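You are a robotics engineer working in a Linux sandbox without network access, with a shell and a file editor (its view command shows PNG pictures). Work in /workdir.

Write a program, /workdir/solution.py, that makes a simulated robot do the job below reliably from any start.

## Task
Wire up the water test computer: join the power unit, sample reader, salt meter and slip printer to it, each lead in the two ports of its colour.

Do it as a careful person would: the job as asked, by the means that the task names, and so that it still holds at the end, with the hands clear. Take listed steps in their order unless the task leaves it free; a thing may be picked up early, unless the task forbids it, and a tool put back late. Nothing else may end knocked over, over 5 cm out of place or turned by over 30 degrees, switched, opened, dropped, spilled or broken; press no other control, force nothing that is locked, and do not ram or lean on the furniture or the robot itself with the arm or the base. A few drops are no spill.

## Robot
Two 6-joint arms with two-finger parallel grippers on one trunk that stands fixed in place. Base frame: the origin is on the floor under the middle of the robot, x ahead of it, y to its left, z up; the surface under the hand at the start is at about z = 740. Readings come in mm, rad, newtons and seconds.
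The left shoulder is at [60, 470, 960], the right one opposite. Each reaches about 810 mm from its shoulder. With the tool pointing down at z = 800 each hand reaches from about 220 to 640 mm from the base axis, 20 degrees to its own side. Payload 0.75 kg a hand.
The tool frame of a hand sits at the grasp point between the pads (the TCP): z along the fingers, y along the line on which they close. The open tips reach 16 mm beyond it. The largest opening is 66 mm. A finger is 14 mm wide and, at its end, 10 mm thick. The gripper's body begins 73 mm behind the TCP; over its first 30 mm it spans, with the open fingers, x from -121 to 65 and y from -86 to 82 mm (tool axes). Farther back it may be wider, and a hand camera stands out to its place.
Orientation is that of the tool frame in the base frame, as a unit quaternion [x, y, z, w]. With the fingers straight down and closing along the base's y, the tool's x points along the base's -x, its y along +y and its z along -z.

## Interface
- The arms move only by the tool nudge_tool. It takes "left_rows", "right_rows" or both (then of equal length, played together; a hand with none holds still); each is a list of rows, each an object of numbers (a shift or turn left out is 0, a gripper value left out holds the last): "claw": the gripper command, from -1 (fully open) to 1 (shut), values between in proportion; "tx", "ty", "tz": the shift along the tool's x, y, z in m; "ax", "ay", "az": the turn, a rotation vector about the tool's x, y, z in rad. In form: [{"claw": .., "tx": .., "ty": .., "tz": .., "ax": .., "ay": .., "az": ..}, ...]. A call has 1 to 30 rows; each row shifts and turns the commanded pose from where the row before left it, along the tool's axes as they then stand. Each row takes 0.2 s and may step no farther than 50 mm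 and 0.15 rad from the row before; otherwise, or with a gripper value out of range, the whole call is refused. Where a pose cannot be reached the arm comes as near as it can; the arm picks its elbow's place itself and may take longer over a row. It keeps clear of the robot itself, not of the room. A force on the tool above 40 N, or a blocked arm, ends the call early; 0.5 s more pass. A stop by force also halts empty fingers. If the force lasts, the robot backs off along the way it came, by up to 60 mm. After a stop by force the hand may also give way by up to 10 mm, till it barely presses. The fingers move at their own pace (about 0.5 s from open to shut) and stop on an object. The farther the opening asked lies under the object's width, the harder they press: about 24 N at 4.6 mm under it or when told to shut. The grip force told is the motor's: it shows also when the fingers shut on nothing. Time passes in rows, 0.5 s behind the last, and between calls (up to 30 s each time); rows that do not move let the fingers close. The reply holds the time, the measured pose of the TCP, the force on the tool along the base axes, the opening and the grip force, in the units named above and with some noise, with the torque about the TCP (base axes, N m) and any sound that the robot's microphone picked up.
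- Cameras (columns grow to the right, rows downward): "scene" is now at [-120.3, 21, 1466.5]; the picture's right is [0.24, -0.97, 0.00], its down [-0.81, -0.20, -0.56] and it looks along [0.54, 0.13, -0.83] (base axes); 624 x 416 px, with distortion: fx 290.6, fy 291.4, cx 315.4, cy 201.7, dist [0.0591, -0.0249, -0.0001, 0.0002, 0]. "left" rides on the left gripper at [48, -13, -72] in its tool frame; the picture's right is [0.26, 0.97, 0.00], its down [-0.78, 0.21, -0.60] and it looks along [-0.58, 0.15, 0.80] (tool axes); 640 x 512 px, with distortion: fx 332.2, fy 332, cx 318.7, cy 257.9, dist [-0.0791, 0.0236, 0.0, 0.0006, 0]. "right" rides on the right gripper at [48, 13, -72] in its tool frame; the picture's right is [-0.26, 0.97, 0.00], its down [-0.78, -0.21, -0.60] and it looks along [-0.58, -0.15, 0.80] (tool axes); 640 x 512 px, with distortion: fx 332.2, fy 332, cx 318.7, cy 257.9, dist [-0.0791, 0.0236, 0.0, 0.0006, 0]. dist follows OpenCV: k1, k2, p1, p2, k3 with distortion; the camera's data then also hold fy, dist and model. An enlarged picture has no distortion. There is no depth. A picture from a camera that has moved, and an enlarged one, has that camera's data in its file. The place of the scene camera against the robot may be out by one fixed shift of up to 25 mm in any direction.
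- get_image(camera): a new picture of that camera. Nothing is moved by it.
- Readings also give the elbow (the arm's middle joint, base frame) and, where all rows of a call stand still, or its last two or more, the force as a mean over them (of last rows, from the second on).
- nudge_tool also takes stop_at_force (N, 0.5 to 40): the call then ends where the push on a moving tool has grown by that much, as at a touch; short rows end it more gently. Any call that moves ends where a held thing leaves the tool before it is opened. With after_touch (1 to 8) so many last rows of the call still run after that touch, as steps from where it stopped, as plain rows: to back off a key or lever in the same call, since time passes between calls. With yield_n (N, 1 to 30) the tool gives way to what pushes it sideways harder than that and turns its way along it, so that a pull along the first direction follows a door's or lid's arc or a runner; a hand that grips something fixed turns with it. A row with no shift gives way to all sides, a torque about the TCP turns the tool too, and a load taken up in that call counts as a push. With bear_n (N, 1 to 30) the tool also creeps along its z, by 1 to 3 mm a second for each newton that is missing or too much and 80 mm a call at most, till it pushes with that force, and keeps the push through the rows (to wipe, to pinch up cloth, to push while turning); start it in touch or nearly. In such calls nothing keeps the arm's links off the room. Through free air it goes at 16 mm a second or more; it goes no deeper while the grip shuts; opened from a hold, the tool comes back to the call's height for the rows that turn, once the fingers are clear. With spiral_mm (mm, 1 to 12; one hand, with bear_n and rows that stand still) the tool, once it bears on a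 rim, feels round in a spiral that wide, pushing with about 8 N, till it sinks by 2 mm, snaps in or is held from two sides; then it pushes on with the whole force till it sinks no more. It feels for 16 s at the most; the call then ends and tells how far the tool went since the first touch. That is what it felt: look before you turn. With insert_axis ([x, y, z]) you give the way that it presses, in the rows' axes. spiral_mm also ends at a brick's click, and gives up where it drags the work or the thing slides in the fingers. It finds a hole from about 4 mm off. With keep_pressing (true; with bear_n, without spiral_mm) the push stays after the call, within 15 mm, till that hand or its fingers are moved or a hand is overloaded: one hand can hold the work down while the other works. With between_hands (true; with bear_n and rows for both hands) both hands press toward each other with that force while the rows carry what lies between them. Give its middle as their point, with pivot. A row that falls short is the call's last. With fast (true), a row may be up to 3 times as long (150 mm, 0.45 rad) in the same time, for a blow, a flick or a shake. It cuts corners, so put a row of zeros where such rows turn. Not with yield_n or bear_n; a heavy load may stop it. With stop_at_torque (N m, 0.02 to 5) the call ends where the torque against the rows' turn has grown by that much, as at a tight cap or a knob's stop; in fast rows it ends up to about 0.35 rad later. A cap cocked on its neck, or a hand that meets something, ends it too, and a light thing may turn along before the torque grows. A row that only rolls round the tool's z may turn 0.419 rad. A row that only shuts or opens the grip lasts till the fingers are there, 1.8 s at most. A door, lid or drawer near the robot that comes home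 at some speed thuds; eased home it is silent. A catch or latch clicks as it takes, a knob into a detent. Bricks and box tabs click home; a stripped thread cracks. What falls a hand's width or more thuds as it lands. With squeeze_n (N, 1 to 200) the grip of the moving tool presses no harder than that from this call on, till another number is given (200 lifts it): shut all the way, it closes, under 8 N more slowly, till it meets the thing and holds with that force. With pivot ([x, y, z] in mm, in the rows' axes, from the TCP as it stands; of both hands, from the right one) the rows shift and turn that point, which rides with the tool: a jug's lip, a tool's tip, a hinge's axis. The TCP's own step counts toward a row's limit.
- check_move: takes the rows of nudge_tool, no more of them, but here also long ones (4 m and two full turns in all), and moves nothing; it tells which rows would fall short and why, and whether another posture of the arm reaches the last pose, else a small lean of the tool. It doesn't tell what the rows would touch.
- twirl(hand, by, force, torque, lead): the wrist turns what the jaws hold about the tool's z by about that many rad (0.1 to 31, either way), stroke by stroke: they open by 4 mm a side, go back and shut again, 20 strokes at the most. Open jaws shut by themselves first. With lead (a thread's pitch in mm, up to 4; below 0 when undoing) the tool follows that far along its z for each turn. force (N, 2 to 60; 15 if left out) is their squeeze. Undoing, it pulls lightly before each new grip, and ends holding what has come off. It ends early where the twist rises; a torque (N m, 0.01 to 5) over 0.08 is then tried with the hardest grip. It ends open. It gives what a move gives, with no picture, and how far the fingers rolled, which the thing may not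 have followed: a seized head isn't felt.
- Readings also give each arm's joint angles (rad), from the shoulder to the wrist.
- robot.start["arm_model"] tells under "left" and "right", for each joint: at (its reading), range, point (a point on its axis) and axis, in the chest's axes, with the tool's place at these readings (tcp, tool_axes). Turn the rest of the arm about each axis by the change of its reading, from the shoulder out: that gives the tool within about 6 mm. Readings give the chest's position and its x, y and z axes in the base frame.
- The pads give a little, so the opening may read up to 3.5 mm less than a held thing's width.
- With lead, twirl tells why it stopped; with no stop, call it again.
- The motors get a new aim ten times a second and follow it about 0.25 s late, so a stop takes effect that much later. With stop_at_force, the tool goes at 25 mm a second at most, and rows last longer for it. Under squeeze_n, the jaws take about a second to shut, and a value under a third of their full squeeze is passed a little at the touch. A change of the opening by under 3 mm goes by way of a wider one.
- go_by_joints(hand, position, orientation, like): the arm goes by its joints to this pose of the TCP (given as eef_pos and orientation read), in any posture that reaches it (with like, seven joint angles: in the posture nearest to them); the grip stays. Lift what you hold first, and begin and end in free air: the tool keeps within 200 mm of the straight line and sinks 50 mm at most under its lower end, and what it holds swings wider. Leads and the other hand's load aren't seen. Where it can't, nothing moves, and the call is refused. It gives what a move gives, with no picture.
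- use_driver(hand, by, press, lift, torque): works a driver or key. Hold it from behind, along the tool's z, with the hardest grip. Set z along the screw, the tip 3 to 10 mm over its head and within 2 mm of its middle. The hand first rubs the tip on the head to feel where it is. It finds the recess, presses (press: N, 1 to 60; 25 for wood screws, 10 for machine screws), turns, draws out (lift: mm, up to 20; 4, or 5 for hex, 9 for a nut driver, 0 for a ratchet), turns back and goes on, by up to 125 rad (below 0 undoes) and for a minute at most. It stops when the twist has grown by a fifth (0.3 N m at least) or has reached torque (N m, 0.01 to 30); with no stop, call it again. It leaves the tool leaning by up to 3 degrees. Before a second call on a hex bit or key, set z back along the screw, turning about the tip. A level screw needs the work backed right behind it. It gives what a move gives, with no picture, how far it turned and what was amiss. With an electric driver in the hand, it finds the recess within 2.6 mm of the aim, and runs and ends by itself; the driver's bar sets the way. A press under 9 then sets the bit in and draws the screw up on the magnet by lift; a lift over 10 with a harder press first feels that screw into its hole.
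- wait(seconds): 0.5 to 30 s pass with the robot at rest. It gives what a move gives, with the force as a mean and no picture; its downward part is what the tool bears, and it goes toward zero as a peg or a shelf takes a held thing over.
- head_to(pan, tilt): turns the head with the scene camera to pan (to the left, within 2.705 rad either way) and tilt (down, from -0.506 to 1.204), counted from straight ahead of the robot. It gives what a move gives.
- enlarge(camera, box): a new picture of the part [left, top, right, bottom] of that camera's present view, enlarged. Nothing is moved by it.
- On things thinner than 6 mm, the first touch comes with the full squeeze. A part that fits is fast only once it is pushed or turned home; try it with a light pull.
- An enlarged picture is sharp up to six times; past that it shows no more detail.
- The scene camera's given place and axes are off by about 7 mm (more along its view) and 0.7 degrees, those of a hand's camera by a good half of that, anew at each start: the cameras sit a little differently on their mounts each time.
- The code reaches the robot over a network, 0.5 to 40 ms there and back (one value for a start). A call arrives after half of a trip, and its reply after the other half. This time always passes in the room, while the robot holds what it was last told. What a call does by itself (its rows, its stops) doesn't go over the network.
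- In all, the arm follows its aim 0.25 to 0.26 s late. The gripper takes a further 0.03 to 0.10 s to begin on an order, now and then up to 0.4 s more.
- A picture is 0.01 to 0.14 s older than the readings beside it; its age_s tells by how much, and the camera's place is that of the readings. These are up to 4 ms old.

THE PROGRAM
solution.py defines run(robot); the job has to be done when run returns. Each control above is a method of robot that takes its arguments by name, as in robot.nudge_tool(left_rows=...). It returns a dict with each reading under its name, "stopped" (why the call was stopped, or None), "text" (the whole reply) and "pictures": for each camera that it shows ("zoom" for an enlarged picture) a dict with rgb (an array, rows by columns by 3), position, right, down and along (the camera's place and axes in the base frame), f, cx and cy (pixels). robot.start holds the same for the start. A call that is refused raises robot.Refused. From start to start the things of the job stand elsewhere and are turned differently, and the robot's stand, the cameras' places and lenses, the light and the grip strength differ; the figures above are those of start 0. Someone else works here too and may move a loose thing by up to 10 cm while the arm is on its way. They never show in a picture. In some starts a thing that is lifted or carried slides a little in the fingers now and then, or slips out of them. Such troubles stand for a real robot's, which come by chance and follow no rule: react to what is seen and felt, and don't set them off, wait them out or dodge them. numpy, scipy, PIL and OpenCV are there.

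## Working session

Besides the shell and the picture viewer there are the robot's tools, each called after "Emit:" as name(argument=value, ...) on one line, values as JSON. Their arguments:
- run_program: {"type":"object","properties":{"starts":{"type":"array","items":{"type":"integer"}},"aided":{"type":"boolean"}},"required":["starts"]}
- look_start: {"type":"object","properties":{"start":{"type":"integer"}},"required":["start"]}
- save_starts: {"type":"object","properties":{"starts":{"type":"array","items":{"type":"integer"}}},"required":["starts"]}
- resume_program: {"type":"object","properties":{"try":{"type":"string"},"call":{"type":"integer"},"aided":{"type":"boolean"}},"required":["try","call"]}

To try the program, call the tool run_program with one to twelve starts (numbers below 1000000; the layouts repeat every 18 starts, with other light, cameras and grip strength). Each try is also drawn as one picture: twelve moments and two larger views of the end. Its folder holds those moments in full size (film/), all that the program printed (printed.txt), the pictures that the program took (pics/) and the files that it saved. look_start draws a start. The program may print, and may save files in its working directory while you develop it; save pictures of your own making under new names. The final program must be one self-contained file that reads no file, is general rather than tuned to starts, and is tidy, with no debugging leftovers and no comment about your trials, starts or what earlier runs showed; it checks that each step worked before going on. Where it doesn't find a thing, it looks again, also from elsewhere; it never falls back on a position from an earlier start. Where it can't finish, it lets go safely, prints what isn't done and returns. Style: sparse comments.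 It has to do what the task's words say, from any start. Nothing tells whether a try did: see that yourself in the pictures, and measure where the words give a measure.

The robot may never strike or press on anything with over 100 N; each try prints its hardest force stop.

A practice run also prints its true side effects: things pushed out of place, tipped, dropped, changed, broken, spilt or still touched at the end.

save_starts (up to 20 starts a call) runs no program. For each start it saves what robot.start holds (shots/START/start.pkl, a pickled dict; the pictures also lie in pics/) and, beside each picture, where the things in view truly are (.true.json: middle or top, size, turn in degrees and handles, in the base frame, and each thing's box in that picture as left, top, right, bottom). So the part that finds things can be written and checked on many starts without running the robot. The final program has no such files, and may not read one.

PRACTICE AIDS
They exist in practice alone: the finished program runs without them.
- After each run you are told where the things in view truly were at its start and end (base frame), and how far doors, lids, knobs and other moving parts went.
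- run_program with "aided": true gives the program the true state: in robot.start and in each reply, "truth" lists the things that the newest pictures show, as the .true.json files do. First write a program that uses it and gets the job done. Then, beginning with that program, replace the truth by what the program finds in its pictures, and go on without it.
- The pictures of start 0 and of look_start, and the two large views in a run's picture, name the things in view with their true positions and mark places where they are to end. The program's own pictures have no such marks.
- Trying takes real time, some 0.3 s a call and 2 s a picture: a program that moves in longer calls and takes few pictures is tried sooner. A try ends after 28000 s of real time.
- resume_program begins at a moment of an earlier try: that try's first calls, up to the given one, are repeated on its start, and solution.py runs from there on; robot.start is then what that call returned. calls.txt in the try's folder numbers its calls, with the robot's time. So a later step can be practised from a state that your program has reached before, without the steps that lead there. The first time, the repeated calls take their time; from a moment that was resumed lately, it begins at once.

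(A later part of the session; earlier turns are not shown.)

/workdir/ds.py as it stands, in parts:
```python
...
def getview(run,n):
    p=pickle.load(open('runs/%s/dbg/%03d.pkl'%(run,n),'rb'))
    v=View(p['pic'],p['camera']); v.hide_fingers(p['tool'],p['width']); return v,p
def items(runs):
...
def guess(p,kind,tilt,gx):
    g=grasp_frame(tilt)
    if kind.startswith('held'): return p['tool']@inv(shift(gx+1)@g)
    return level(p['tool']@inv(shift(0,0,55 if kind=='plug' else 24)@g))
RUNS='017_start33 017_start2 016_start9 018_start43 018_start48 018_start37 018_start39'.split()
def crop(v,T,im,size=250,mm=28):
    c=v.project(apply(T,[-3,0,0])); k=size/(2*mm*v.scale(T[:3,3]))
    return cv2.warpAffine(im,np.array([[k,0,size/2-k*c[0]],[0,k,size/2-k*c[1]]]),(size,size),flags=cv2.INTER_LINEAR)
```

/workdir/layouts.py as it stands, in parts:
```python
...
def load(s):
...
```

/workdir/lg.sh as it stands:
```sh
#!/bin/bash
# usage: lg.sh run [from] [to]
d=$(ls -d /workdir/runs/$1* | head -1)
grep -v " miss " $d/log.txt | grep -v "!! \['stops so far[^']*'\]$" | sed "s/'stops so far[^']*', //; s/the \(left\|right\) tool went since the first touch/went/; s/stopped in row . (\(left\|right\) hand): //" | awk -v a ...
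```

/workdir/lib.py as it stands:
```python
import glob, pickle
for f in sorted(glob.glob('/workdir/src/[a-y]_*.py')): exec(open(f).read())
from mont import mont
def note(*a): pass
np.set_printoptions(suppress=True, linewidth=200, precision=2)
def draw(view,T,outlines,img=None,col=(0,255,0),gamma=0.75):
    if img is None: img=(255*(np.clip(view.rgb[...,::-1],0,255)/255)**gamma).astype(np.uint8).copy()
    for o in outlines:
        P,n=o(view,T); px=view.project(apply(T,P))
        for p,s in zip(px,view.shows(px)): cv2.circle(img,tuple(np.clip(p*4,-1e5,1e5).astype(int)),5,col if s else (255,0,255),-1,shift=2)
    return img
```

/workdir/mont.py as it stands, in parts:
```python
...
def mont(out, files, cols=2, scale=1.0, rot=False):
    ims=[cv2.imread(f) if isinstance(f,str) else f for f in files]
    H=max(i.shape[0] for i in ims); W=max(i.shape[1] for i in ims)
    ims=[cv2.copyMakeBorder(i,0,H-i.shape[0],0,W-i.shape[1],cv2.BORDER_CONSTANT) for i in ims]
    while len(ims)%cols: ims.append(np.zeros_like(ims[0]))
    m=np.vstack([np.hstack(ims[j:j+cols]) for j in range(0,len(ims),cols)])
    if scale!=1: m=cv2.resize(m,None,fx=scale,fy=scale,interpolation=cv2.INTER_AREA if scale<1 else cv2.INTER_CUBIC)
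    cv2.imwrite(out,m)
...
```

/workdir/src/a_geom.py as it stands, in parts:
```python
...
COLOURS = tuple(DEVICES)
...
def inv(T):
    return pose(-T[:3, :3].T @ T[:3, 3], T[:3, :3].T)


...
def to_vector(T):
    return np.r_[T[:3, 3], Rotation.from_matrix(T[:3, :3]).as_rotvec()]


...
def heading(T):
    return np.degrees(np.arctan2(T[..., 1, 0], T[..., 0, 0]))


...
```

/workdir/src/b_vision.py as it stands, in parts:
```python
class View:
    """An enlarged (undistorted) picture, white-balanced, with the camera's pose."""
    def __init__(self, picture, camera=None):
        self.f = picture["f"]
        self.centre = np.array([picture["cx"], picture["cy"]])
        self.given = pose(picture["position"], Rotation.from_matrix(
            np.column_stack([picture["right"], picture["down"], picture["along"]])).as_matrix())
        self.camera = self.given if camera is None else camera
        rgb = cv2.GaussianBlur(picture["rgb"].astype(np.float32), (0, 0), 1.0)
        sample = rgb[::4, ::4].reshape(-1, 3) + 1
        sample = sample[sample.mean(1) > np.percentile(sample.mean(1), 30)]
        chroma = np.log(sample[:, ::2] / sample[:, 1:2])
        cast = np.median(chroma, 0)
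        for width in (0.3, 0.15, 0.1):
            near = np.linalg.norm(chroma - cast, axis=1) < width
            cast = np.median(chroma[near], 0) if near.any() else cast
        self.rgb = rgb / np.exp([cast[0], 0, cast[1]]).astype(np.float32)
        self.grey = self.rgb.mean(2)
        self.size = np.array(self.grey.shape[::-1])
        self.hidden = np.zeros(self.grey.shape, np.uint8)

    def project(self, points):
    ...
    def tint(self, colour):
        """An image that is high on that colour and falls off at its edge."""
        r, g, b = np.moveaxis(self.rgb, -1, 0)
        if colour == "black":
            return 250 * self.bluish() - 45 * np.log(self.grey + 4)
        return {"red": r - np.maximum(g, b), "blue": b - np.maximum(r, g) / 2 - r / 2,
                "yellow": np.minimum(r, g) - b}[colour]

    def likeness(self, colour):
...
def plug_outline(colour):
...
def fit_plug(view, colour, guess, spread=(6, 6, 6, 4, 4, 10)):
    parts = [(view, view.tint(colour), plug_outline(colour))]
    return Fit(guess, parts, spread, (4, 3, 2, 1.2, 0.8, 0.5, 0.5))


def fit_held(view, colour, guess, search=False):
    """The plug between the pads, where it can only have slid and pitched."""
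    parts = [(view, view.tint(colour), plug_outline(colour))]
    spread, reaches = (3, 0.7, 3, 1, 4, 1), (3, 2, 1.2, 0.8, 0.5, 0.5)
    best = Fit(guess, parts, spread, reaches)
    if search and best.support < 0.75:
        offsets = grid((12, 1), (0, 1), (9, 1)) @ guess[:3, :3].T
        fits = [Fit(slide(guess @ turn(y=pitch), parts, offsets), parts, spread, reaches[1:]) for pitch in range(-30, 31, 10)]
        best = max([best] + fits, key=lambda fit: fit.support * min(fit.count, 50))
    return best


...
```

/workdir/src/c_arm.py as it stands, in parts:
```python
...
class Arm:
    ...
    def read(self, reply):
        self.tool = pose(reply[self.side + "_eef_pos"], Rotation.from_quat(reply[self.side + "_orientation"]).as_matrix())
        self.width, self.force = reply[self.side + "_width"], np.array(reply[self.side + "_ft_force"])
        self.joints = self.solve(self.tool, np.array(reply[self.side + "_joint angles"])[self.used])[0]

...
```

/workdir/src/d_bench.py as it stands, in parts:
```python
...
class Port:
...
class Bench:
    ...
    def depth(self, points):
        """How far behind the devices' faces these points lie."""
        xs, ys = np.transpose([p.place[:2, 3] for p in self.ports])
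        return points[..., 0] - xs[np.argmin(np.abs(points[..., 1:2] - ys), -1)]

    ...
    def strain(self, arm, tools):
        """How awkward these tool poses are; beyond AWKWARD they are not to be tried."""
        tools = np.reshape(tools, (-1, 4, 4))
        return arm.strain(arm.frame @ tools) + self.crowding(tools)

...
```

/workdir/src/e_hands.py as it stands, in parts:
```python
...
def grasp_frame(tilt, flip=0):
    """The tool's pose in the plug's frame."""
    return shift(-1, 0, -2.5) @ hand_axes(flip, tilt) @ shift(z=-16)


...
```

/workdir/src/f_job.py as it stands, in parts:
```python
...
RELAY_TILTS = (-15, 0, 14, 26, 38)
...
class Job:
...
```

View /workdir/v/m.png

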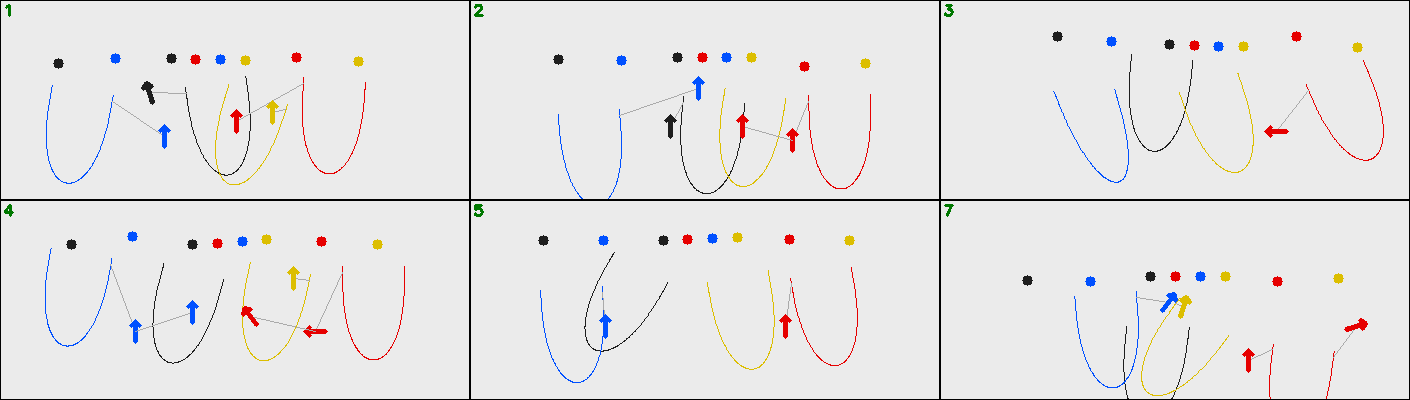

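```bash
cd /workdir && cat > t26.py <<'E'
from layouts import *
class R:
    Refused=Exception
for s in range(18):
    r=R(); r.start=pickle.load(open(f'shots/{s}/start.pkl','rb')); job=Job(r); b=job.bench
    ports,st,T=load(s); C=ports['red'][1]
    for c in COLOURS:
        for P in ports[c]: p=Port(c,P); p.on_computer=abs(P[1,3]-C[1,3])<130; b.ports.append(p)
    o='%2d face %d..%d y%d'%(s,min(p.place[0,3] for p in b.ports),max(p.place[0,3] for p in b.ports),C[1,3]-31)
    for c in COLOURS:
        for P in st[c]:
            best=min((b.strain(a,P@grasp_frame(t,f))[0],a.side[0],t,a.strain((P@grasp_frame(t,f))[None])[0]) for a in job.arms for t in RELAY_TILTS for f in(0,180))
            if best[0]>2: o+=' | %s <%d %d %d y%d> d%d: %.1f %s%d arm %.1f'%(c,*P[:3,3],heading(P),-b.depth(P[:3,3]),*best)
    print(o)
E
python3 t26.py
```

```text
 0 face 503..530 y50
 1 face 461..476 y99
 2 face 453..477 y9
 3 face 501..530 y-46 | red <455 -443 747 y23> d45: 13.0 r26 arm 4.9
 4 face 507..530 y45 | red <440 -391 747 y0> d69: 10.6 r26 arm 10.6
 5 face 518..526 y44 | black <475 267 747 y-29> d42: 12.0 l26 arm 3.6 | red <436 -335 747 y9> d81: 10.0 r26 arm 10.0
 6 face 507..523 y41
 7 face 415..430 y0 | yellow <268 -92 747 y-37> d161: 10.9 r0 arm 10.9
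 8 face 454..480 y-3 | black <424 196 747 y-31> d55: 6.1 l26 arm 3.7
 9 face 551..572 y93
10 face 515..530 y1
11 face 504..530 y53 | red <451 -378 747 y6> d76: 8.0 r14 arm 0.0
12 face 516..530 y-51 | red <437 -331 747 y9> d78: 9.3 r26 arm 9.3
13 face 466..477 y4 | blue <364 416 747 y1> d111: 2.2 l14 arm 2.2
14 face 515..530 y105 | red <449 -301 747 y29> d80: 8.6 r26 arm 8.1
15 face 517..530 y96
16 face 500..530 y50 | red <404 -345 747 y28> d95: 17.6 r26 arm 17.6
17 face 503..525 y109 | blue <376 489 747 y10> d144: 2.1 l14 arm 2.1
```

```bash
cd /workdir && sed -i 's/for t in RELAY_TILTS/for t in (-15,-7,0,7,14,20,26,32,38)/' t26.py && python3 t26.py | grep "|"; python3 - <<'E'
import json,glob
for f in glob.glob('/workdir/shots/3/pics/*scene*.true.json'):
    for t in json.load(open(f))['things']: print({k:v for k,v in t.items() if k in('name','centre','size','yaw','top')})
E
```

```text
 3 face 501..530 y-46 | red <455 -443 747 y23> d45: 13.0 r26 arm 4.9
 4 face 507..530 y45 | red <440 -391 747 y0> d69: 2.3 r20 arm 1.7
 5 face 518..526 y44 | black <475 267 747 y-29> d42: 12.0 l26 arm 3.6 | red <436 -335 747 y9> d81: 2.2 r20 arm 1.4
 7 face 415..430 y0 | yellow <268 -92 747 y-37> d161: 9.1 r-7 arm 3.4
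 8 face 454..480 y-3 | black <424 196 747 y-31> d55: 6.1 l26 arm 3.7
14 face 515..530 y105 | red <449 -301 747 y29> d80: 8.6 r26 arm 8.1
16 face 500..530 y50 | red <404 -345 747 y28> d95: 7.1 r20 arm 4.6
17 face 503..525 y109 | blue <376 489 747 y10> d144: 2.1 l14 arm 2.1
{'name': 'blue lead', 'centre': [266.0, 227.0, 743.0]}
{'name': 'blue plug', 'centre': [381.0, 331.0, 747.0], 'size': [18.0, 15.0, 49.0], 'yaw': -68.0}
{'name': 'blue plug', 'centre': [385.0, 180.0, 747.0], 'size': [18.0, 15.0, 49.0], 'yaw': -74.0}
{'name': 'black lead', 'centre': [346.0, 78.0, 743.0]}
{'name': 'black plug', 'centre': [473.0, 142.0, 747.0], 'size': [18.0, 15.0, 50.0], 'yaw': -95.0}
{'name': 'black plug', 'centre': [457.0, -11.0, 747.0], 'size': [18.0, 15.0, 50.0], 'yaw': -96.0}
{'name': 'yellow lead', 'centre': [287.0, -94.0, 743.0]}
{'name': 'yellow plug', 'centre': [378.0, 18.0, 748.0], 'size': [18.0, 15.0, 53.0], 'yaw': -71.0}
{'name': 'yellow plug', 'centre': [427.0, -128.0, 747.0], 'size': [18.0, 15.0, 53.0], 'yaw': -71.0}
{'name': 'red lead', 'centre': [316.0, -420.0, 743.0]}
{'name': 'red plug', 'centre': [398.0, -300.0, 747.0], 'size': [18.0, 15.0, 54.0], 'yaw': -67.0}
{'name': 'red plug', 'centre': [459.0, -442.0, 747.0], 'size': [18.0, 15.0, 54.0], 'yaw': -67.0}
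{'name': 'test computer', 'centre': [581.0, -49.0, 877.0], 'size': [270.0, 150.0, 274.0], 'yaw': -92.0}
{'name': 'sample reader', 'centre': [592.0, 191.0, 791.0], 'size': [150.0, 150.0, 103.0], 'yaw': -90.0}
{'name': 'salt meter', 'centre': [605.0, -272.0, 780.0], 'size': [120.0, 150.0, 80.0], 'yaw': -90.0}
{'name': 'power unit', 'centre': [604.0, 331.0, 783.0], 'size': [90.0, 150.0, 86.0], 'yaw': -87.0}
```

```bash
cd /workdir && grep -h "plan " runs/018_start39/log.txt runs/019_start39/log.txt runs/018_start48/log.txt | cut -c1-150 | head -40
```

```text
#45 p8 plan the black port of the computer <455 -10 747 y-6> left tilt 32.00 cost 1.57 spot None
#88 p20 plan the red port of the salt meter <454 -452 747 y23> right tilt 26.00 cost 5.95 spot None
#129 p32 plan the blue port of the sample reader <377 338 747 y21> left tilt 20.00 cost 0.04 spot None
#171 p44 plan the black port of the power unit <468 140 747 y-9> left tilt 26.00 cost 0.50 spot None
#208 p52 plan the yellow port of the computer <412 94 747 y0> left tilt 14.00 cost 6.71 spot <388 12 747 y0>
#226 p54 plan the yellow port of the computer <381 1 747 y-3> right tilt 20.00 cost 0.04 spot None
#332 p74 plan the yellow port of the computer <314 -99 747 y110> right tilt 26.00 cost 3.77 spot None
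#429 p95 plan the yellow port of the computer <394 -138 747 y3> right tilt 20.00 cost 0.04 spot None
#528 p116 plan the yellow port of the slip printer <327 -213 747 y-75> right tilt 14.00 cost 2.64 spot None
#551 p120 plan the yellow port of the slip printer <411 -430 747 y-3> right tilt 14.00 cost 1.01 spot None
#657 p141 plan the yellow port of the slip printer <400 -429 747 y-3> right tilt 14.00 cost 1.24 spot None
#763 p162 plan the blue port of the computer <390 182 747 y12> left tilt 14.00 cost 8.51 spot <406 12 747 y0>
#782 p164 plan the blue port of the computer <390 -4 747 y-21> right tilt 32.00 cost 4.00 spot None
#814 p172 plan the red port of the computer <422 -272 747 y-9> right tilt 38.00 cost 7.15 spot None
#847 p180 plan the yellow port of the slip printer <409 -430 747 y0> right tilt 14.00 cost 1.11 spot None
#952 p201 plan the yellow port of the slip printer <409 -432 747 y0> right tilt 14.00 cost 1.51 spot None
#987 p210 plan the yellow port of the computer <384 -168 747 y42> right tilt 14.00 cost 0.68 spot None
#40 p4 plan the red port of the salt meter <424 -317 747 y9> right tilt 20.00 cost 0.88 spot None
#73 p12 plan the black port of the computer <340 -1 747 y-33> left tilt 32.00 cost 2.93 spot None
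#107 p22 plan the blue port of the sample reader <333 246 747 y0> left tilt 20.00 cost 0.04 spot None
#140 p30 plan the black port of the power unit <428 120 747 y-36> left tilt 20.00 cost 0.30 spot None
#172 p38 plan the yellow port of the computer <413 -83 747 y-15> right tilt 20.00 cost 0.04 spot None
#206 p46 plan the blue port of the computer <381 121 747 y-27> left tilt 14.00 cost 7.41 spot <388 12 747 y-18>
#223 p48 plan the blue port of the computer <392 19 747 y-24> right tilt 26.00 cost 3.56 spot None
#255 p56 plan the red port of the computer <399 -168 747 y6> right tilt 32.00 cost 4.64 spot None
#288 p64 plan the yellow port of the slip printer <379 -227 747 y-33> right tilt 20.00 cost 0.05 spot Nonegrep: runs/019_start39/log.txt: No such file or directory
```

```bash
cd /workdir && W=135 ./lg.sh 018_start39 226 331 | cut -d' ' -f2- | head -90
```

```text
p54 plan the yellow port of the computer <381 1 747 y-3> right tilt 20.00 cost 0.04 spot None
p55 plug yellow 0.86 0.63 [11.1 -13.8 -4.7 -8.5 -2.2 6.4]
p56 plug2 [0.0 0.0 0.0 -3.4 -1.3 -0.0] 0.78 clutter (8, 11, 11, 8, 3, 1, 1, 1, 2, 2, 2, 1, 0, 0)
p56 grip -1.00 0 17.00
p57 held [-5.6 -0.4 10.6 -0.0 18.9 -0.4] 0.65 50
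p58 port [-1.3 0.5 2.1 -1.5 -1.8 0.5] 0.97 91
p59 held [3.2 0.5 -0.8 0.2 0.4 -0.2] 0.41 41 3.36
p59 near [0.0 -2.2 1.6 -1.8 -0.0 0.8] 0.80 93 tip [-21.5 4.6 -3.5 1.9 0.2 -0.4]
p60 held [-0.6 0.1 0.1 0.1 -0.4 -0.1] 0.57 49 0.69
p60 near [-0.6 -1.2 -0.6 -0.0 0.1 -0.1] 0.00 25 tip [-6.3 -1.6 1.3 -0.2 -0.1 -0.4]
p61 held [3.2 0.5 -0.6 0.2 0.8 -0.2] 0.45 39 3.36
p61 near [0.0 -1.5 -0.5 0.0 0.1 0.0] 0.00 26 tip [-1.1 1.5 1.1 -0.1 -0.0 0.0]
p61 enter [2.9 1.0 -0.1] [-8.2 -8.6 4.0]
p61 enter [3.6 2.0 -0.9] [-10.7 -6.1 4.7]
p61 enter [3.7 2.6 -2.7] [-13.9 -10.8 7.1]
p61 enter [3.4 1.6 -3.4] [5.2 11.1 -9.1]
p61 enter [3.3 -0.1 -2.9] [4.2 10.2 -7.4]
p61 enter [3.3 -0.1 -2.3] [-8.1 -4.5 -7.1]
p61 enter [3.4 0.2 -1.9] [-8.9 -5.7 -6.3]
p61 enter [3.5 0.9 -1.3] [-4.2 2.6 -6.1]
p61 enter [3.5 1.7 -0.6] [-7.7 1.4 -5.8]
p61 enter [3.7 2.0 -0.2] [-7.2 -2.8 -4.8]
p62 held [3.1 0.5 -0.6 0.2 0.7 -0.2] 0.50 42 3.24
p62 near [0.9 -2.0 -1.0 0.0 0.2 0.1] 0.00 25 tip [2.8 4.0 0.8 0.0 0.2 0.1]
p62 BACK OUT
p63 held [-1.0 0.0 0.1 0.1 -0.6 -0.2] 0.48 50 1.05
p63 near [-0.5 0.3 -0.7 -0.6 0.1 -0.1] 0.86 63 tip [-24.1 -1.2 -0.9 0.4 -0.0 0.1]
p64 held [4.4 0.4 -4.6 0.0 -21.5 -0.3] 0.63 63 6.16
p64 near [2.3 -1.8 -0.1 0.4 -0.1 -0.5] 0.96 56 tip [-9.3 2.4 0.4 -0.3 -0.1 0.3]
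p65 held [3.1 0.5 -0.7 0.1 0.5 -0.2] 0.43 40 3.27
p65 near [-0.5 -0.5 -0.0 -0.0 0.1 -0.1] 0.00 26 tip [-0.9 1.2 0.8 0.1 -0.0 0.4]
p65 enter [1.6 1.9 -0.6] [-13.7 -9.7 6.2]
p65 enter [1.7 1.7 -1.8] [5.6 13.3 -8.7]
p65 enter [1.8 1.7 -1.5] [-2.1 4.2 -8.9]
p65 enter [1.8 1.6 -1.4] [-0.2 6.8 -8.9]
p65 enter [1.6 -1.8 -2.3] [5.1 13.3 -10.0]
p65 enter [2.1 -0.7 -2.9] [-12.8 -9.3 3.5]
p65 enter [1.7 0.3 -2.0] [-8.8 -4.3 -8.5]
p65 enter [1.6 0.7 -1.8] [4.4 12.3 -9.2]
p65 enter [1.8 1.0 -1.4] [-7.7 -0.1 -5.1]
p65 enter [1.9 1.3 0.1] [-11.2 -6.9 -4.9]
p66 held [3.0 0.5 -0.6 0.1 0.6 -0.2] 0.51 41 3.14
p66 near [-0.1 -0.7 -0.3 -0.0 0.1 -0.1] 0.00 25 tip [2.1 2.0 0.4 -0.1 0.7 0.0]
p66 BACK OUT
p67 held [-1.1 0.1 0.2 0.0 -0.5 -0.1] 0.54 47 1.23
p67 near [-2.1 1.2 -0.3 -0.6 0.2 -0.0] 0.82 56 tip [-19.8 -2.9 -1.0 0.4 -0.0 -0.1]
p68 held [4.5 0.4 -4.6 -0.0 -21.3 -0.3] 0.63 63 6.11
p68 near [0.3 -0.9 0.3 -0.0 0.1 0.1] 0.62 53 tip [-7.7 1.1 0.7 0.1 -0.1 -0.0]
p69 held [4.5 0.4 -4.6 0.0 -21.5 -0.3] 0.60 63 6.20
p69 near [0.3 -0.6 0.1 0.0 0.1 0.0] 0.00 26 tip [-2.1 1.6 1.4 -0.0 -0.1 -0.2]
p69 enter [3.3 1.1 -0.0] [-9.2 -8.9 5.7]
p69 enter [3.5 1.9 -1.6] [-13.8 -11.9 4.8]
p69 enter [3.5 2.0 -1.6] [-3.9 3.6 -8.3]
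p69 enter [3.3 1.7 -1.6] [3.0 9.3 -9.3]
p69 enter [3.4 -1.4 -2.3] [4.9 10.6 -8.9]
p69 enter [4.6 -0.3 -3.8] [-14.1 -12.1 4.4]
p69 enter [7.2 -0.8 -7.0] [-13.0 -6.5 10.1]
p70 held [-0.4 0.1 0.5 0.1 1.9 -0.3] 0.72 47 0.63
p70 near [0.1 -0.6 -0.5 0.2 0.3 0.1] 0.93 62 tip [7.2 -0.2 -6.4 0.3 0.2 -0.8]
p70 seat [7.5 0.0 -6.5] [-25.9 -18.3 15.2] False
p70 seat [7.8 0.3 -6.7] [-28.1 -19.1 15.0] False
p70 !! ['the force on the tool passed its limit at 40 N (the readings are from after the stop)']
p70 seat [7.9 0.3 -7.0] [-3.5 0.7 4.2] False
p70 seat [8.3 0.6 -7.3] [-26.2 -12.1 15.2] False
p70 !! ['the force on the tool passed its limit at 40 N (the readings are from after the stop)']
p70 seat [8.1 0.3 -7.1] [-3.9 -2.9 4.1] False
p70 !! ['the force on the tool passed its limit at 40 N (the readings are from after the stop)']
p70 seat [8.1 0.2 -7.3] [-4.3 -2.4 3.7] False
p70 !! ['the force on the tool passed its limit at 40 N (the readings are from after the stop)']
p70 seat [8.4 0.5 -7.5] [-4.5 -1.7 4.2] False
p70 BACK OUT
p71 held [-0.6 -0.1 0.5 0.2 0.5 -0.1] 0.41 52 0.68
p71 near [-0.5 1.4 0.6 -0.3 0.1 0.1] 0.56 46 tip [-19.8 -2.1 3.1 0.4 -0.2 -0.0]
p72 held [0.4 0.5 0.1 0.3 -0.1 -0.2] 0.50 44 0.55
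p72 near [0.6 -0.9 0.2 0.0 0.1 0.1] 0.99 30 tip [-8.5 1.2 1.5 0.4 -0.2 -0.3]
p73 held [2.8 0.5 -0.6 0.2 -0.8 -0.1] 0.53 42 2.86
p73 near [0.3 -0.4 -0.2 0.0 0.1 0.0] 0.00 25 tip [-1.6 1.8 1.2 0.1 -0.1 0.3]
p73 enter [2.6 0.1 -0.3] [-7.5 -8.6 4.7]
p73 enter [4.1 1.1 -0.7] [-12.1 -8.4 5.7]
p73 enter [4.1 2.4 -2.0] [-18.0 -13.2 8.0]
p73 enter [3.5 -0.1 -3.3] [4.9 9.6 -11.1]
p73 enter [3.8 -0.7 -3.2] [5.3 11.8 -9.8]
p73 enter [4.1 0.7 -0.5] [-6.9 -4.8 -5.0]
p73 enter [4.1 1.9 0.5] [-13.0 -8.3 -6.7]
p73 enter [3.9 0.5 0.1] [3.3 12.3 -7.6]
p73 enter [4.4 1.9 -2.9] [-13.8 -9.8 6.0]
p73 enter [4.7 2.3 -5.8] [-19.9 -14.1 8.1]
p74 held [2.9 0.4 -0.6 0.2 -0.8 -0.0] 0.53 42 2.93
p74 near [0.6 -0.5 -0.8 0.2 0.1 0.1] 0.61 60 tip [4.1 2.8 -5.0 -0.4 0.5 -0.6]
p74 seat [3.9 3.2 -8.3] [-20.7 -14.3 11.2] False
```

```bash
cd /workdir && cat st1.py; python3 st1.py runs/018_* runs/017_* 2>&1 | cut -c1-170 | tail -70
```

```text
import re,sys,glob,numpy as np
np.set_printoptions(precision=1,suppress=True,linewidth=200)
V=lambda s:[np.array(x.split(),float) for x in re.findall(r'\[([-0-9. ]+)\]',s)]
for run in sys.argv[1:]:
    rec=None
    for l in open(f'runs/{run}/log.txt'):
        w=l.split()
        if not l.startswith('#'):
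            if rec and 'held' in rec and 'done' not in rec: print(rec['name'],rec['txt'],'FAIL'); rec['done']=1
            continue
        t=w[2]
        if t=='plan': rec=dict(name='%s %-6s %-4s %s%2d'%(run[-2:],w[4],w[8][:4],re.search('(left|right) tilt',l)[1][0],float(re.search('tilt (\S+)',l)[1])),ne=0,ns=0,nb=0)
        if rec is None: continue
        if t=='plug': rec['dz']=V(l)[0][2]; rec['s1']=w[5]
        if t=='plug2': rec['s2']=l.split(']')[1].split()[0]
        if t=='held' and 'held' not in rec: rec['held']=V(l)[0]; rec['txt']='dz %4.1f s %s %s held x%5.1f z%5.1f p%5.1f s %s'%(rec['dz'],rec['s1'],rec['s2'],*rec['held'][[0,2,4]],l.split(']')[1].split()[0])
        if t=='enter': rec['ne']+=1
        if t=='BACK': rec['nb']+=1
        if t=='seat' and 'done' not in rec:
            rec['ns']+=1
            if 'True' in l: print(rec['name'],rec['txt'],'| e%d s%d b%d'%(rec['ne'],rec['ns'],rec['nb']),'snap at',V(l)[0],'F',V(l)[1][:2].round()); rec['done']=1
/workdir/st1.py:12: SyntaxWarning: invalid escape sequence '\S'
  if t=='plan': rec=dict(name='%s %-6s %-4s %s%2d'%(run[-2:],w[4],w[8][:4],re.search('(left|right) tilt',l)[1][0],float(re.search('tilt (\S+)',l)[1])),ne=0,ns=0,nb=0)
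Traceback (most recent call last):
  File "/workdir/st1.py", line 6, in <module>
    for l in open(f'runs/{run}/log.txt'):
             ~~~~^^^^^^^^^^^^^^^^^^^^^^^
FileNotFoundError: [Errno 2] No such file or directory: 'runs/runs/018_start37/log.txt'
```

```bash
cd /workdir && python3 st1.py 018_start37 018_start39 018_start43 018_start48 017_start2 017_start33 2>/dev/null | cut -c1-150
```

```text
37 blue   samp l14 dz -5.5 s 0.98 0.99 held x  1.1 z -0.0 p -0.5 s 0.98 | e2 s1 b0 snap at [ 9.3  0.2 -0.6] F [-18.   5.]
37 red    salt r26 dz -2.9 s 0.71 0.97 held x  0.1 z  0.5 p -1.3 s 0.93 | e3 s5 b0 snap at [14.  -1.2 -1.6] F [-16. -14.]
37 black  comp l20 dz -1.0 s 0.60 0.83 held x -1.6 z  1.2 p -4.0 s 0.88 | e4 s2 b0 snap at [10.9  0.2 -1.3] F [-21.  14.]
37 black  powe l14 dz  6.9 s 0.36 0.40 held x  8.7 z-10.7 p  1.1 s 0.88 FAIL
37 yellow comp l32 dz -0.2 s 0.94 0.96 held x -0.0 z  1.4 p -1.1 s 0.98 | e2 s5 b0 snap at [12.4 -0.4 -1.5] F [-20.  23.]
37 blue   comp l14 dz -4.9 s 0.97 0.79 held x  9.0 z  1.8 p  1.6 s 0.98 FAIL
37 blue   comp l20 dz -3.6 s 0.96 0.98 held x  0.5 z -1.4 p -4.8 s 0.91 | e4 s4 b0 snap at [10.9 -0.4 -1.2] F [-25.  24.]
37 red    comp l26 dz  2.1 s 0.95 0.97 held x -1.3 z -0.1 p -1.0 s 0.98 | e2 s2 b0 snap at [14.1 -0.1 -0.8] F [-18.  16.]
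37 yellow slip r20 dz -1.1 s 0.70 0.86 held x -1.1 z -0.7 p -2.8 s 0.76 | e3 s4 b0 snap at [14.8 -0.7 -2.2] F [-24. -10.]
37 black  comp l26 dz -2.3 s 0.60 0.67 held x -0.2 z  3.0 p  1.5 s 0.84 | e2 s3 b0 snap at [12.4  0.5 -1.3] F [-16.  11.]
39 black  comp l32 dz -7.5 s 0.69 0.75 held x -2.9 z  3.7 p -2.5 s 0.82 | e2 s3 b0 snap at [12.7  0.4 -2. ] F [-21.  20.]
39 red    salt r26 dz -0.6 s 0.92 0.95 held x  0.3 z  1.1 p -0.5 s 0.87 | e2 s1 b0 snap at [13.9  0.3 -0.6] F [-17.  -8.]
39 blue   samp l20 dz -0.2 s 0.92 0.93 held x  0.8 z  0.8 p -1.2 s 0.97 | e3 s2 b0 snap at [ 9.4 -0.5 -0.5] F [-21.  13.]
39 black  powe l26 dz -9.5 s 0.67 0.72 held x -3.3 z  5.3 p -2.4 s 0.76 | e4 s4 b0 snap at [11.8  0.6 -1.2] F [-19.   5.]
39 yellow comp r20 dz -4.7 s 0.63 0.78 held x -5.6 z 10.6 p 18.9 s 0.65 FAIL
39 yellow comp r26 dz -2.1 s 0.94 0.96 held x-10.2 z -8.8 p 28.6 s 0.55 FAIL
39 yellow comp r20 dz -2.7 s 0.65 0.75 held x -4.5 z  3.3 p -9.1 s 0.68 FAIL
39 yellow slip r14 dz -0.7 s 0.87 0.91 held x  1.0 z -2.8 p-11.4 s 0.63 FAIL
39 yellow slip r14 dz -1.2 s 0.65 0.77 held x -2.4 z  5.8 p -1.3 s 0.67 FAIL
39 yellow slip r14 dz -1.4 s 0.63 0.77 held x -3.1 z  7.6 p  2.8 s 0.73 FAIL
39 blue   comp r32 dz  6.4 s 0.93 0.96 held x  0.6 z -0.1 p -2.6 s 0.95 | e2 s4 b0 snap at [12.4 -0.5 -1.2] F [-23. -22.]
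39 red    comp r38 dz  4.0 s 0.89 0.98 held x  0.6 z  2.4 p  0.0 s 0.94 | e3 s2 b0 snap at [12.2 -0.5 -0.9] F [-19. -22.]
39 yellow slip r14 dz -0.7 s 0.67 0.71 held x -1.1 z  3.5 p -0.8 s 0.65 FAIL
39 yellow slip r14 dz -1.9 s 0.66 0.67 held x -6.4 z  9.4 p  7.7 s 0.65 | e3 s2 b0 snap at [11.  -0.3 -0.4] F [-30.  -2.]
39 yellow comp r14 dz -6.3 s 0.74 0.69 held x  0.8 z  4.3 p -1.6 s 0.67 | e2 s4 b0 snap at [15.  -1.6 -2. ] F [-17. -11.]
43 blue   samp l20 dz  1.2 s 0.98 0.97 held x -0.8 z  1.0 p -1.2 s 0.98 | e9 s2 b0 snap at [ 8.7  0.3 -0.8] F [-18.  11.]
43 black  comp l14 dz -1.3 s 0.54 0.79 held x -1.6 z  2.1 p -1.8 s 0.91 | e5 s3 b0 snap at [11.2  0.4 -1.3] F [-20.  19.]
43 red    salt r14 dz -2.6 s 0.90 0.97 held x -2.0 z  0.7 p  2.0 s 0.98 | e3 s5 b0 snap at [15.4 -1.3 -1.5] F [-18. -12.]
43 black  powe l14 dz -2.0 s 0.63 0.77 held x -1.3 z  0.6 p -0.5 s 0.68 | e3 s4 b0 snap at [12.9  1.1 -2.4] F [-22.   6.]
43 yellow comp r20 dz -4.1 s 0.94 0.98 held x -1.0 z  0.7 p  0.3 s 0.98 | e5 s6 b0 snap at [15.1 -1.7 -1. ] F [-21. -22.]
43 blue   comp l38 dz  4.9 s 0.98 0.98 held x -1.8 z  0.8 p -3.0 s 0.99 | e20 s7 b1 snap at [10.   0.4 -1.2] F [-21.  28.]
43 black  comp l26 dz -2.4 s 0.69 0.80 held x -3.8 z  2.1 p -3.0 s 0.95 | e3 s4 b0 snap at [13.2  0.4 -2.6] F [-17.  18.]
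43 red    comp l32 dz -3.1 s 0.99 0.97 held x -0.5 z  1.1 p  0.2 s 0.99 | e4 s5 b0 snap at [14.1  0.1 -1. ] F [-16.  20.]
43 yellow slip r14 dz -4.0 s 0.98 0.98 held x -0.6 z  0.7 p -1.6 s 0.98 | e4 s4 b0 snap at [14.  -1.4 -0.8] F [-22.  -3.]
48 red    salt r20 dz -0.4 s 0.94 0.94 held x  0.5 z  1.0 p  1.1 s 0.99 | e3 s2 b0 snap at [14.6  0.6 -1.1] F [-19.  -9.]
48 black  comp l32 dz -0.4 s 0.57 0.69 held x -1.2 z  1.7 p -1.3 s 0.93 | e2 s2 b0 snap at [12.   0.8 -2.3] F [-23.  25.]
48 blue   samp l20 dz -2.9 s 0.99 0.98 held x -0.1 z  0.5 p -1.2 s 0.97 | e4 s2 b0 snap at [10.4 -0.4 -0.9] F [-24.  15.]
48 black  powe l20 dz -3.3 s 0.56 0.67 held x -0.7 z  1.3 p -1.2 s 0.86 | e3 s2 b0 snap at [11.9  0.1 -1.6] F [-23.   5.]
48 yellow comp r20 dz -0.3 s 0.82 0.87 held x  0.6 z  0.4 p -0.6 s 0.97 | e3 s4 b0 snap at [14.9  0.3 -1.3] F [-23. -16.]
48 blue   comp r26 dz  0.6 s 0.96 0.97 held x  0.9 z  0.6 p -0.5 s 0.98 | e2 s3 b0 snap at [10.9  0.8 -1.8] F [-22. -20.]
48 red    comp r32 dz -0.2 s 0.97 0.98 held x -0.2 z  0.8 p -0.5 s 0.99 | e2 s4 b0 snap at [15.7  0.7 -1. ] F [-22. -24.]
48 yellow slip r20 dz  7.6 s 0.84 0.89 held x  0.0 z  0.2 p -2.5 s 0.71 | e3 s3 b0 snap at [14.2  0.4 -0.2] F [-15.   0.]
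t2 red    salt r14 dz  0.5 s 0.93 0.98 held x  0.1 z  1.3 p -1.7 s 0.76 | e33 s17 b2 snap at [14.5 -0.7 -1.2] F [-20. -12.]
t2 black  comp l20 dz  3.7 s 0.66 0.68 held x  2.7 z  1.5 p  2.6 s 0.81 | e5 s4 b0 snap at [11.4 -0.5 -1. ] F [-19.  16.]
t2 blue   samp l14 dz  5.0 s 0.96 0.97 held x  2.5 z  0.4 p  1.7 s 0.99 | e18 s3 b1 snap at [ 8.  -0.9 -0.9] F [-20.  10.]
t2 black  powe l14 dz -0.4 s 0.79 0.90 held x  1.0 z  1.2 p  0.2 s 0.96 | e6 s2 b0 snap at [11.3 -0.  -0.9] F [-19.   2.]
t2 yellow comp r20 dz -3.1 s 0.95 0.98 held x  0.4 z  0.3 p  1.1 s 0.98 FAIL
t2 yellow comp r26 dz -3.3 s 0.83 0.95 held x  0.9 z  0.3 p  1.3 s 0.99 | e17 s32 b3 snap at [15.4 -0.8 -0.9] F [-19. -18.]
t2 blue   comp l32 dz 10.5 s 0.91 0.98 held x  0.2 z  0.2 p  2.7 s 0.94 | e8 s13 b1 snap at [10.4 -1.1 -0.8] F [-15.  20.]
t2 red    comp l26 dz -0.1 s 0.97 0.98 held x  3.1 z  0.5 p  6.3 s 0.96 | e3 s4 b0 snap at [14.8 -0.6  0.4] F [-20.  22.]
t2 yellow slip r20 dz -1.3 s 0.92 0.98 held x  0.8 z  0.4 p  0.8 s 0.88 | e6 s4 b0 snap at [13.8 -0.4 -0.8] F [-19.  -4.]
33 red    salt r20 dz  2.9 s 0.98 0.97 held x  1.5 z  0.4 p  0.5 s 0.85 | e4 s4 b0 snap at [14.1  0.4 -0.6] F [-22. -17.]
33 black  comp l14 dz -4.8 s 0.72 0.63 held x -0.7 z  2.1 p -1.3 s 0.77 | e6 s5 b0 snap at [10.6  0.2 -1.4] F [-21.  13.]
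33 blue   samp l14 dz -2.4 s 0.97 0.99 held x  0.3 z  0.1 p -0.2 s 0.99 | e17 s2 b1 snap at [10.  -0.4 -0.7] F [-22.   5.]
33 black  powe l14 dz  0.6 s 0.66 0.69 held x -1.3 z  1.1 p -1.9 s 0.81 | e10 s3 b0 snap at [10.1 -0.5 -2.6] F [-20.   0.]
33 yellow slip r20 dz -1.5 s 0.98 0.99 held x  0.7 z -0.1 p  1.6 s 0.98 | e3 s4 b0 snap at [13.9  0.9 -0.6] F [-24.  -9.]
33 blue   comp l20 dz  1.2 s 0.85 0.88 held x -0.9 z  0.1 p  0.2 s 0.96 | e6 s5 b0 snap at [10.7 -0.3 -2.1] F [ 2. -8.]
33 red    comp l32 dz  1.7 s 0.98 0.98 held x -0.7 z  0.9 p -2.2 s 0.99 | e3 s4 b0 snap at [13.6  0.4 -0.7] F [-16.  12.]
33 yellow comp r44 dz  6.8 s 0.97 0.98 held x -0.4 z  0.5 p -0.7 s 0.73 | e3 s8 b0 snap at [13.5  1.2 -0.3] F [-21. -27.]
```

```bash
cd /workdir && cat mont.py ds.py | head -70; python3 - <<'E'
import cv2
from mont import mont
ims=[cv2.imread(f'/workdir/runs/018_start39/dbg/{n:03d}.jpg') for n in (55,56,57,59,60,61,64,70)]
mont('/workdir/v/m.png',[cv2.resize(i,(400,320)) for i in ims],4,1)
E
```

```text
import sys, cv2, numpy as np
def mont(out, files, cols=2, scale=1.0, rot=False):
    ims=[cv2.imread(f) if isinstance(f,str) else f for f in files]
    H=max(i.shape[0] for i in ims); W=max(i.shape[1] for i in ims)
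    ims=[cv2.copyMakeBorder(i,0,H-i.shape[0],0,W-i.shape[1],cv2.BORDER_CONSTANT) for i in ims]
    while len(ims)%cols: ims.append(np.zeros_like(ims[0]))
    m=np.vstack([np.hstack(ims[j:j+cols]) for j in range(0,len(ims),cols)])
    if scale!=1: m=cv2.resize(m,None,fx=scale,fy=scale,interpolation=cv2.INTER_AREA if scale<1 else cv2.INTER_CUBIC)
    cv2.imwrite(out,m)
if __name__=='__main__':
    mont('v/m.png',sys.argv[3:],int(sys.argv[1]),float(sys.argv[2]))
# dataset of hand looks: (run, pic number, kind, colour, tilt, flip)
from lib import *
import re
def getview(run,n):
    p=pickle.load(open('runs/%s/dbg/%03d.pkl'%(run,n),'rb'))
    v=View(p['pic'],p['camera']); v.hide_fingers(p['tool'],p['width']); return v,p
def items(runs):
    for run in runs:
        first=False
        for l in open(f'runs/{run}/log.txt'):
            w=l.split()
            if not l.startswith('#'): continue
            if w[2]=='plan': colour=w[4]; tilt=float(re.search(r'tilt (\S+)',l)[1])
            if w[2]=='grip': first=True; gx=float(w[3])
            if w[2] in('plug','plug2'): yield run,int(w[1][1:]),w[2],colour,tilt,0
            if w[2]=='held': yield run,int(w[1][1:]),'held0' if first else 'held',colour,tilt,gx; first=False
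def guess(p,kind,tilt,gx):
    g=grasp_frame(tilt)
    if kind.startswith('held'): return p['tool']@inv(shift(gx+1)@g)
    return level(p['tool']@inv(shift(0,0,55 if kind=='plug' else 24)@g))
RUNS='017_start33 017_start2 016_start9 018_start43 018_start48 018_start37 018_start39'.split()
def crop(v,T,im,size=250,mm=28):
    c=v.project(apply(T,[-3,0,0])); k=size/(2*mm*v.scale(T[:3,3]))
    return cv2.warpAffine(im,np.array([[k,0,size/2-k*c[0]],[0,k,size/2-k*c[1]]]),(size,size),flags=cv2.INTER_LINEAR)
```

View /workdir/v/m.png

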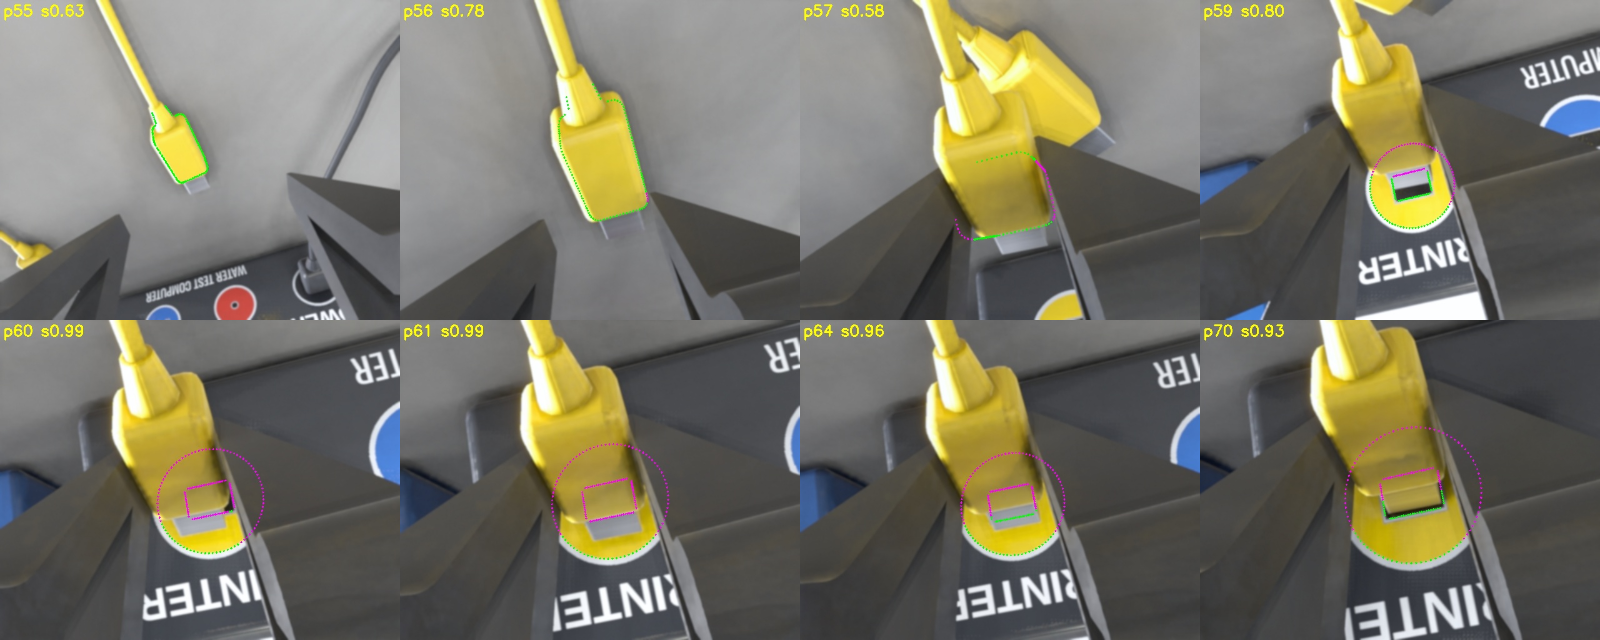

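```bash
cd /workdir && cat t20.py; python3 - <<'E'
from ds import *
for n in (56,57,61):
    v,p=getview('018_start39',n); raw=p['pic']['rgb']; print(raw.shape)
    y={56:260,57:210,61:170}[n]; x0={56:225,57:195,61:165}[n]
    print(n,[tuple(int(c) for c in raw[y,x]) for x in range(x0,x0+60,4)])
v,p=getview('018_start39',61); raw=p['pic']['rgb']; print([tuple(int(c) for c in raw[y,360]) for y in range(370,420,4)])
E
```

```text
from ds import *
import sys
new=View.tint
def old(self,c): return -self.grey if c=='black' else new(self,c)
def mk(a,b): return lambda self,c: a*self.bluish()-b*np.log(self.grey+4) if c=='black' else new(self,c)
V={'old':old,'250/25':mk(250,25),'250/60':mk(250,60),'300/0':mk(300,0)}
I=[i for i in items(RUNS) if i[3]=='black']
for kind in ('plug2','held0','held'):
    R={k:[] for k in V}
    for run,n,_,colour,tilt,gx in [i for i in I if i[2]==kind][:40]:
        v,p=getview(run,n); T=guess(p,kind,tilt,gx)
        for k,f in V.items():
            View.tint=f
            fit=fit_plug(v,colour,T,(3,3,3,4,5,4)) if kind=='plug2' else fit_held(v,colour,T)
            R[k].append(np.r_[fit.support,to_vector(inv(T)@fit.pose)*[1,1,1,57,57,57]])
    for k in V:
        r=np.array(R[k]); print(kind,len(r),k,'support',np.percentile(r[:,0],[15,50]),'median',np.median(r[:,1:],0),'mad',1.5*np.median(np.abs(r[:,1:]-np.median(r[:,1:],0)),0))
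(512, 640, 3)
56 [(109, 106, 102), (108, 105, 101), (106, 104, 101), (99, 97, 93), (92, 89, 85), (91, 86, 82), (87, 82, 74), (89, 81, 66), (242, 242, 216), (254, 254, 200), (255, 255, 154), (255, 247, 81), (226, 192, 32), (219, 183, 36), (217, 183, 35)]
(512, 640, 3)
57 [(112, 108, 102), (110, 105, 100), (107, 104, 97), (110, 104, 97), (115, 106, 94), (235, 234, 224), (253, 253, 208), (255, 255, 167), (251, 220, 46), (230, 178, 11), (233, 180, 8), (218, 167, 2), (209, 172, 42), (255, 254, 149), (254, 254, 164)]
(512, 640, 3)
61 [(46, 45, 44), (47, 46, 45), (47, 45, 44), (49, 47, 43), (52, 49, 43), (60, 52, 41), (75, 64, 39), (241, 239, 200), (255, 255, 253), (254, 254, 243), (255, 255, 179), (255, 252, 96), (232, 192, 33), (229, 188, 32), (223, 183, 30)]
[(221, 187, 31), (224, 190, 35), (221, 207, 159), (215, 218, 226), (217, 221, 228), (52, 56, 61), (55, 58, 63), (54, 57, 62), (53, 55, 61), (54, 57, 63), (53, 56, 62), (52, 54, 60), (54, 55, 61)]
```

```bash
cd /workdir && cp -r src old/src_v5 && python3 - <<'E'
import re
def sub(path, old, new, n=1):
    s=open(path).read(); assert s.count(old)>=1,(path,old); open(path,'w').write(s.replace(old,new,n))
V='src/b_vision.py'
sub(V,'''        self.grey = self.rgb.mean(2)
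''','''        self.grey = self.rgb.mean(2)
        bright = np.clip((rgb[..., :2].min(2) - 150) / 100, 0, 1) * ndimage.maximum_filter(rgb[..., :2].min(2) > 245, 5)
        self.glare = cv2.morphologyEx(bright, cv2.MORPH_TOPHAT, np.ones((25, 25)))
''')
sub(V,'''        return {"red": r - np.maximum(g, b), "blue": b - np.maximum(r, g) / 2 - r / 2,
                "yellow": np.minimum(r, g) - b}[colour]
''','''        if colour == "yellow":
            # Glare washes yellow out to white.
            plain = np.minimum(r, g) - b
            return np.maximum(plain, self.glare * cv2.dilate(plain, np.ones((25, 25))))
        return r - np.maximum(g, b) if colour == "red" else b - np.maximum(r, g) / 2 - r / 2
''')
sub(V,'''key=lambda fit: fit.support * min(fit.count, 50))''','''key=lambda fit: fit.support * min(fit.count, 50) - 18 * abs(to_vector(inv(guess) @ fit.pose)[4]))''')
E
cat > t27.py <<'E'
from ds import *
new=View.tint
def old(self,c):
    r,g,b=np.moveaxis(self.rgb,-1,0); return np.minimum(r,g)-b
I=[i for i in items(RUNS) if i[3]=='yellow']
for sel in (lambda r:r.endswith('39'),lambda r:not r.endswith('39')):
  for kind in ('plug2','held0','held'):
    R={'old':[],'new':[]}
    for run,n,_,colour,tilt,gx in [i for i in I if i[2]==kind and sel(i[0])][::1 if kind!='held' else 3][:30]:
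        v,p=getview(run,n); T=guess(p,kind,tilt,gx)
        for k,f in (('old',old),('new',new)):
            View.tint=f
            fit=fit_plug(v,colour,T,(3,3,3,4,5,4)) if kind=='plug2' else fit_held(v,colour,T,kind=='held0')
            R[k].append(np.r_[fit.support,to_vector(inv(T)@fit.pose)*[1,1,1,57,57,57]])
    for k in R:
        r=np.array(R[k]); print(kind,len(r),k,'support',np.percentile(r[:,0],[15,50]),'median',np.median(r[:,1:],0),'mad',1.5*np.median(np.abs(r[:,1:]-np.median(r[:,1:],0)),0))
E
python3 t27.py
```

```text
plug2 10 old support [0.5  0.74] median [ 0.16  2.41 -1.02 -2.07 -1.87  0.14] mad [2.71 1.98 3.25 0.91 2.19 0.88]
plug2 10 new support [0.55 0.94] median [-3.35  2.63  2.59 -1.06  0.87 -0.23] mad [2.06 1.93 1.59 0.61 2.3  0.68]
held0 9 old support [0.6  0.65] median [-2.87  0.01  2.33 -0.09 -0.74 -0.24] mad [3.82 0.19 1.58 0.23 1.32 0.32]
held0 9 new support [0.77 0.9 ] median [-7.01  0.05  3.98  0.08 -1.4  -0.59] mad [4.08 0.28 0.58 0.22 1.58 0.24]
held 30 old support [0.53 0.62] median [-3.82 -0.04  1.57  0.02 -1.06 -0.01] mad [2.01 0.08 0.73 0.08 2.98 0.5 ]
held 30 new support [0.46 0.52] median [-2.43 -0.17  1.23  0.05 -1.07 -0.26] mad [1.88 0.14 1.68 0.07 2.5  0.33]
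plug2 24 old support [0.89 0.98] median [-1.62 -0.67 -0.32  0.76  0.45 -0.05] mad [1.39 1.97 2.15 1.51 1.82 0.32]
plug2 24 new support [0.89 0.98] median [-1.44 -0.67 -0.41  0.7   0.15  0.02] mad [1.42 1.97 1.77 1.02 1.81 0.29]
held0 13 old support [0.73 0.97] median [ 0.01  0.02  0.46 -0.1   0.25  0.28] mad [1.35 0.16 0.7  0.36 1.36 0.66]
held0 13 new support [0.73 0.98] median [ 0.01  0.    0.61 -0.09  0.27  0.28] mad [1.35 0.18 0.82 0.37 1.36 0.74]
held 27 old support [0.74 0.97] median [ 0.79  0.03  0.14  0.04  0.77 -0.05] mad [0.8  0.07 0.5  0.21 1.52 0.4 ]
held 27 new support [0.85 0.97] median [ 0.8   0.04  0.14  0.02  0.7  -0.12] mad [0.83 0.09 0.5  0.22 1.46 0.57]
```

```bash
cd /workdir && cat > t28.py <<'E'
from ds import *
I=[i for i in items(['018_start39']) if i[3]=='yellow' and i[2].startswith('held')]
ims=[]
for run,n,kind,colour,tilt,gx in I[::9][:12]:
    v,p=getview(run,n); T=guess(p,kind,tilt,gx)
    fit=fit_held(v,colour,T,True)
    im=crop(v,fit.pose,draw(v,fit.pose,[plug_outline(colour)]),260,26)
    o=to_vector(inv(T)@fit.pose)
    cv2.putText(im,'%d s%.2f x%.1f z%.1f p%.0f'%(n,fit.support,o[0],o[2],o[4]*57),(3,15),0,.5,(255,255,0),1); ims.append(im)
mont('v/m.png',ims,6,1)
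E
python3 t28.py
```

```text
(no output)
```

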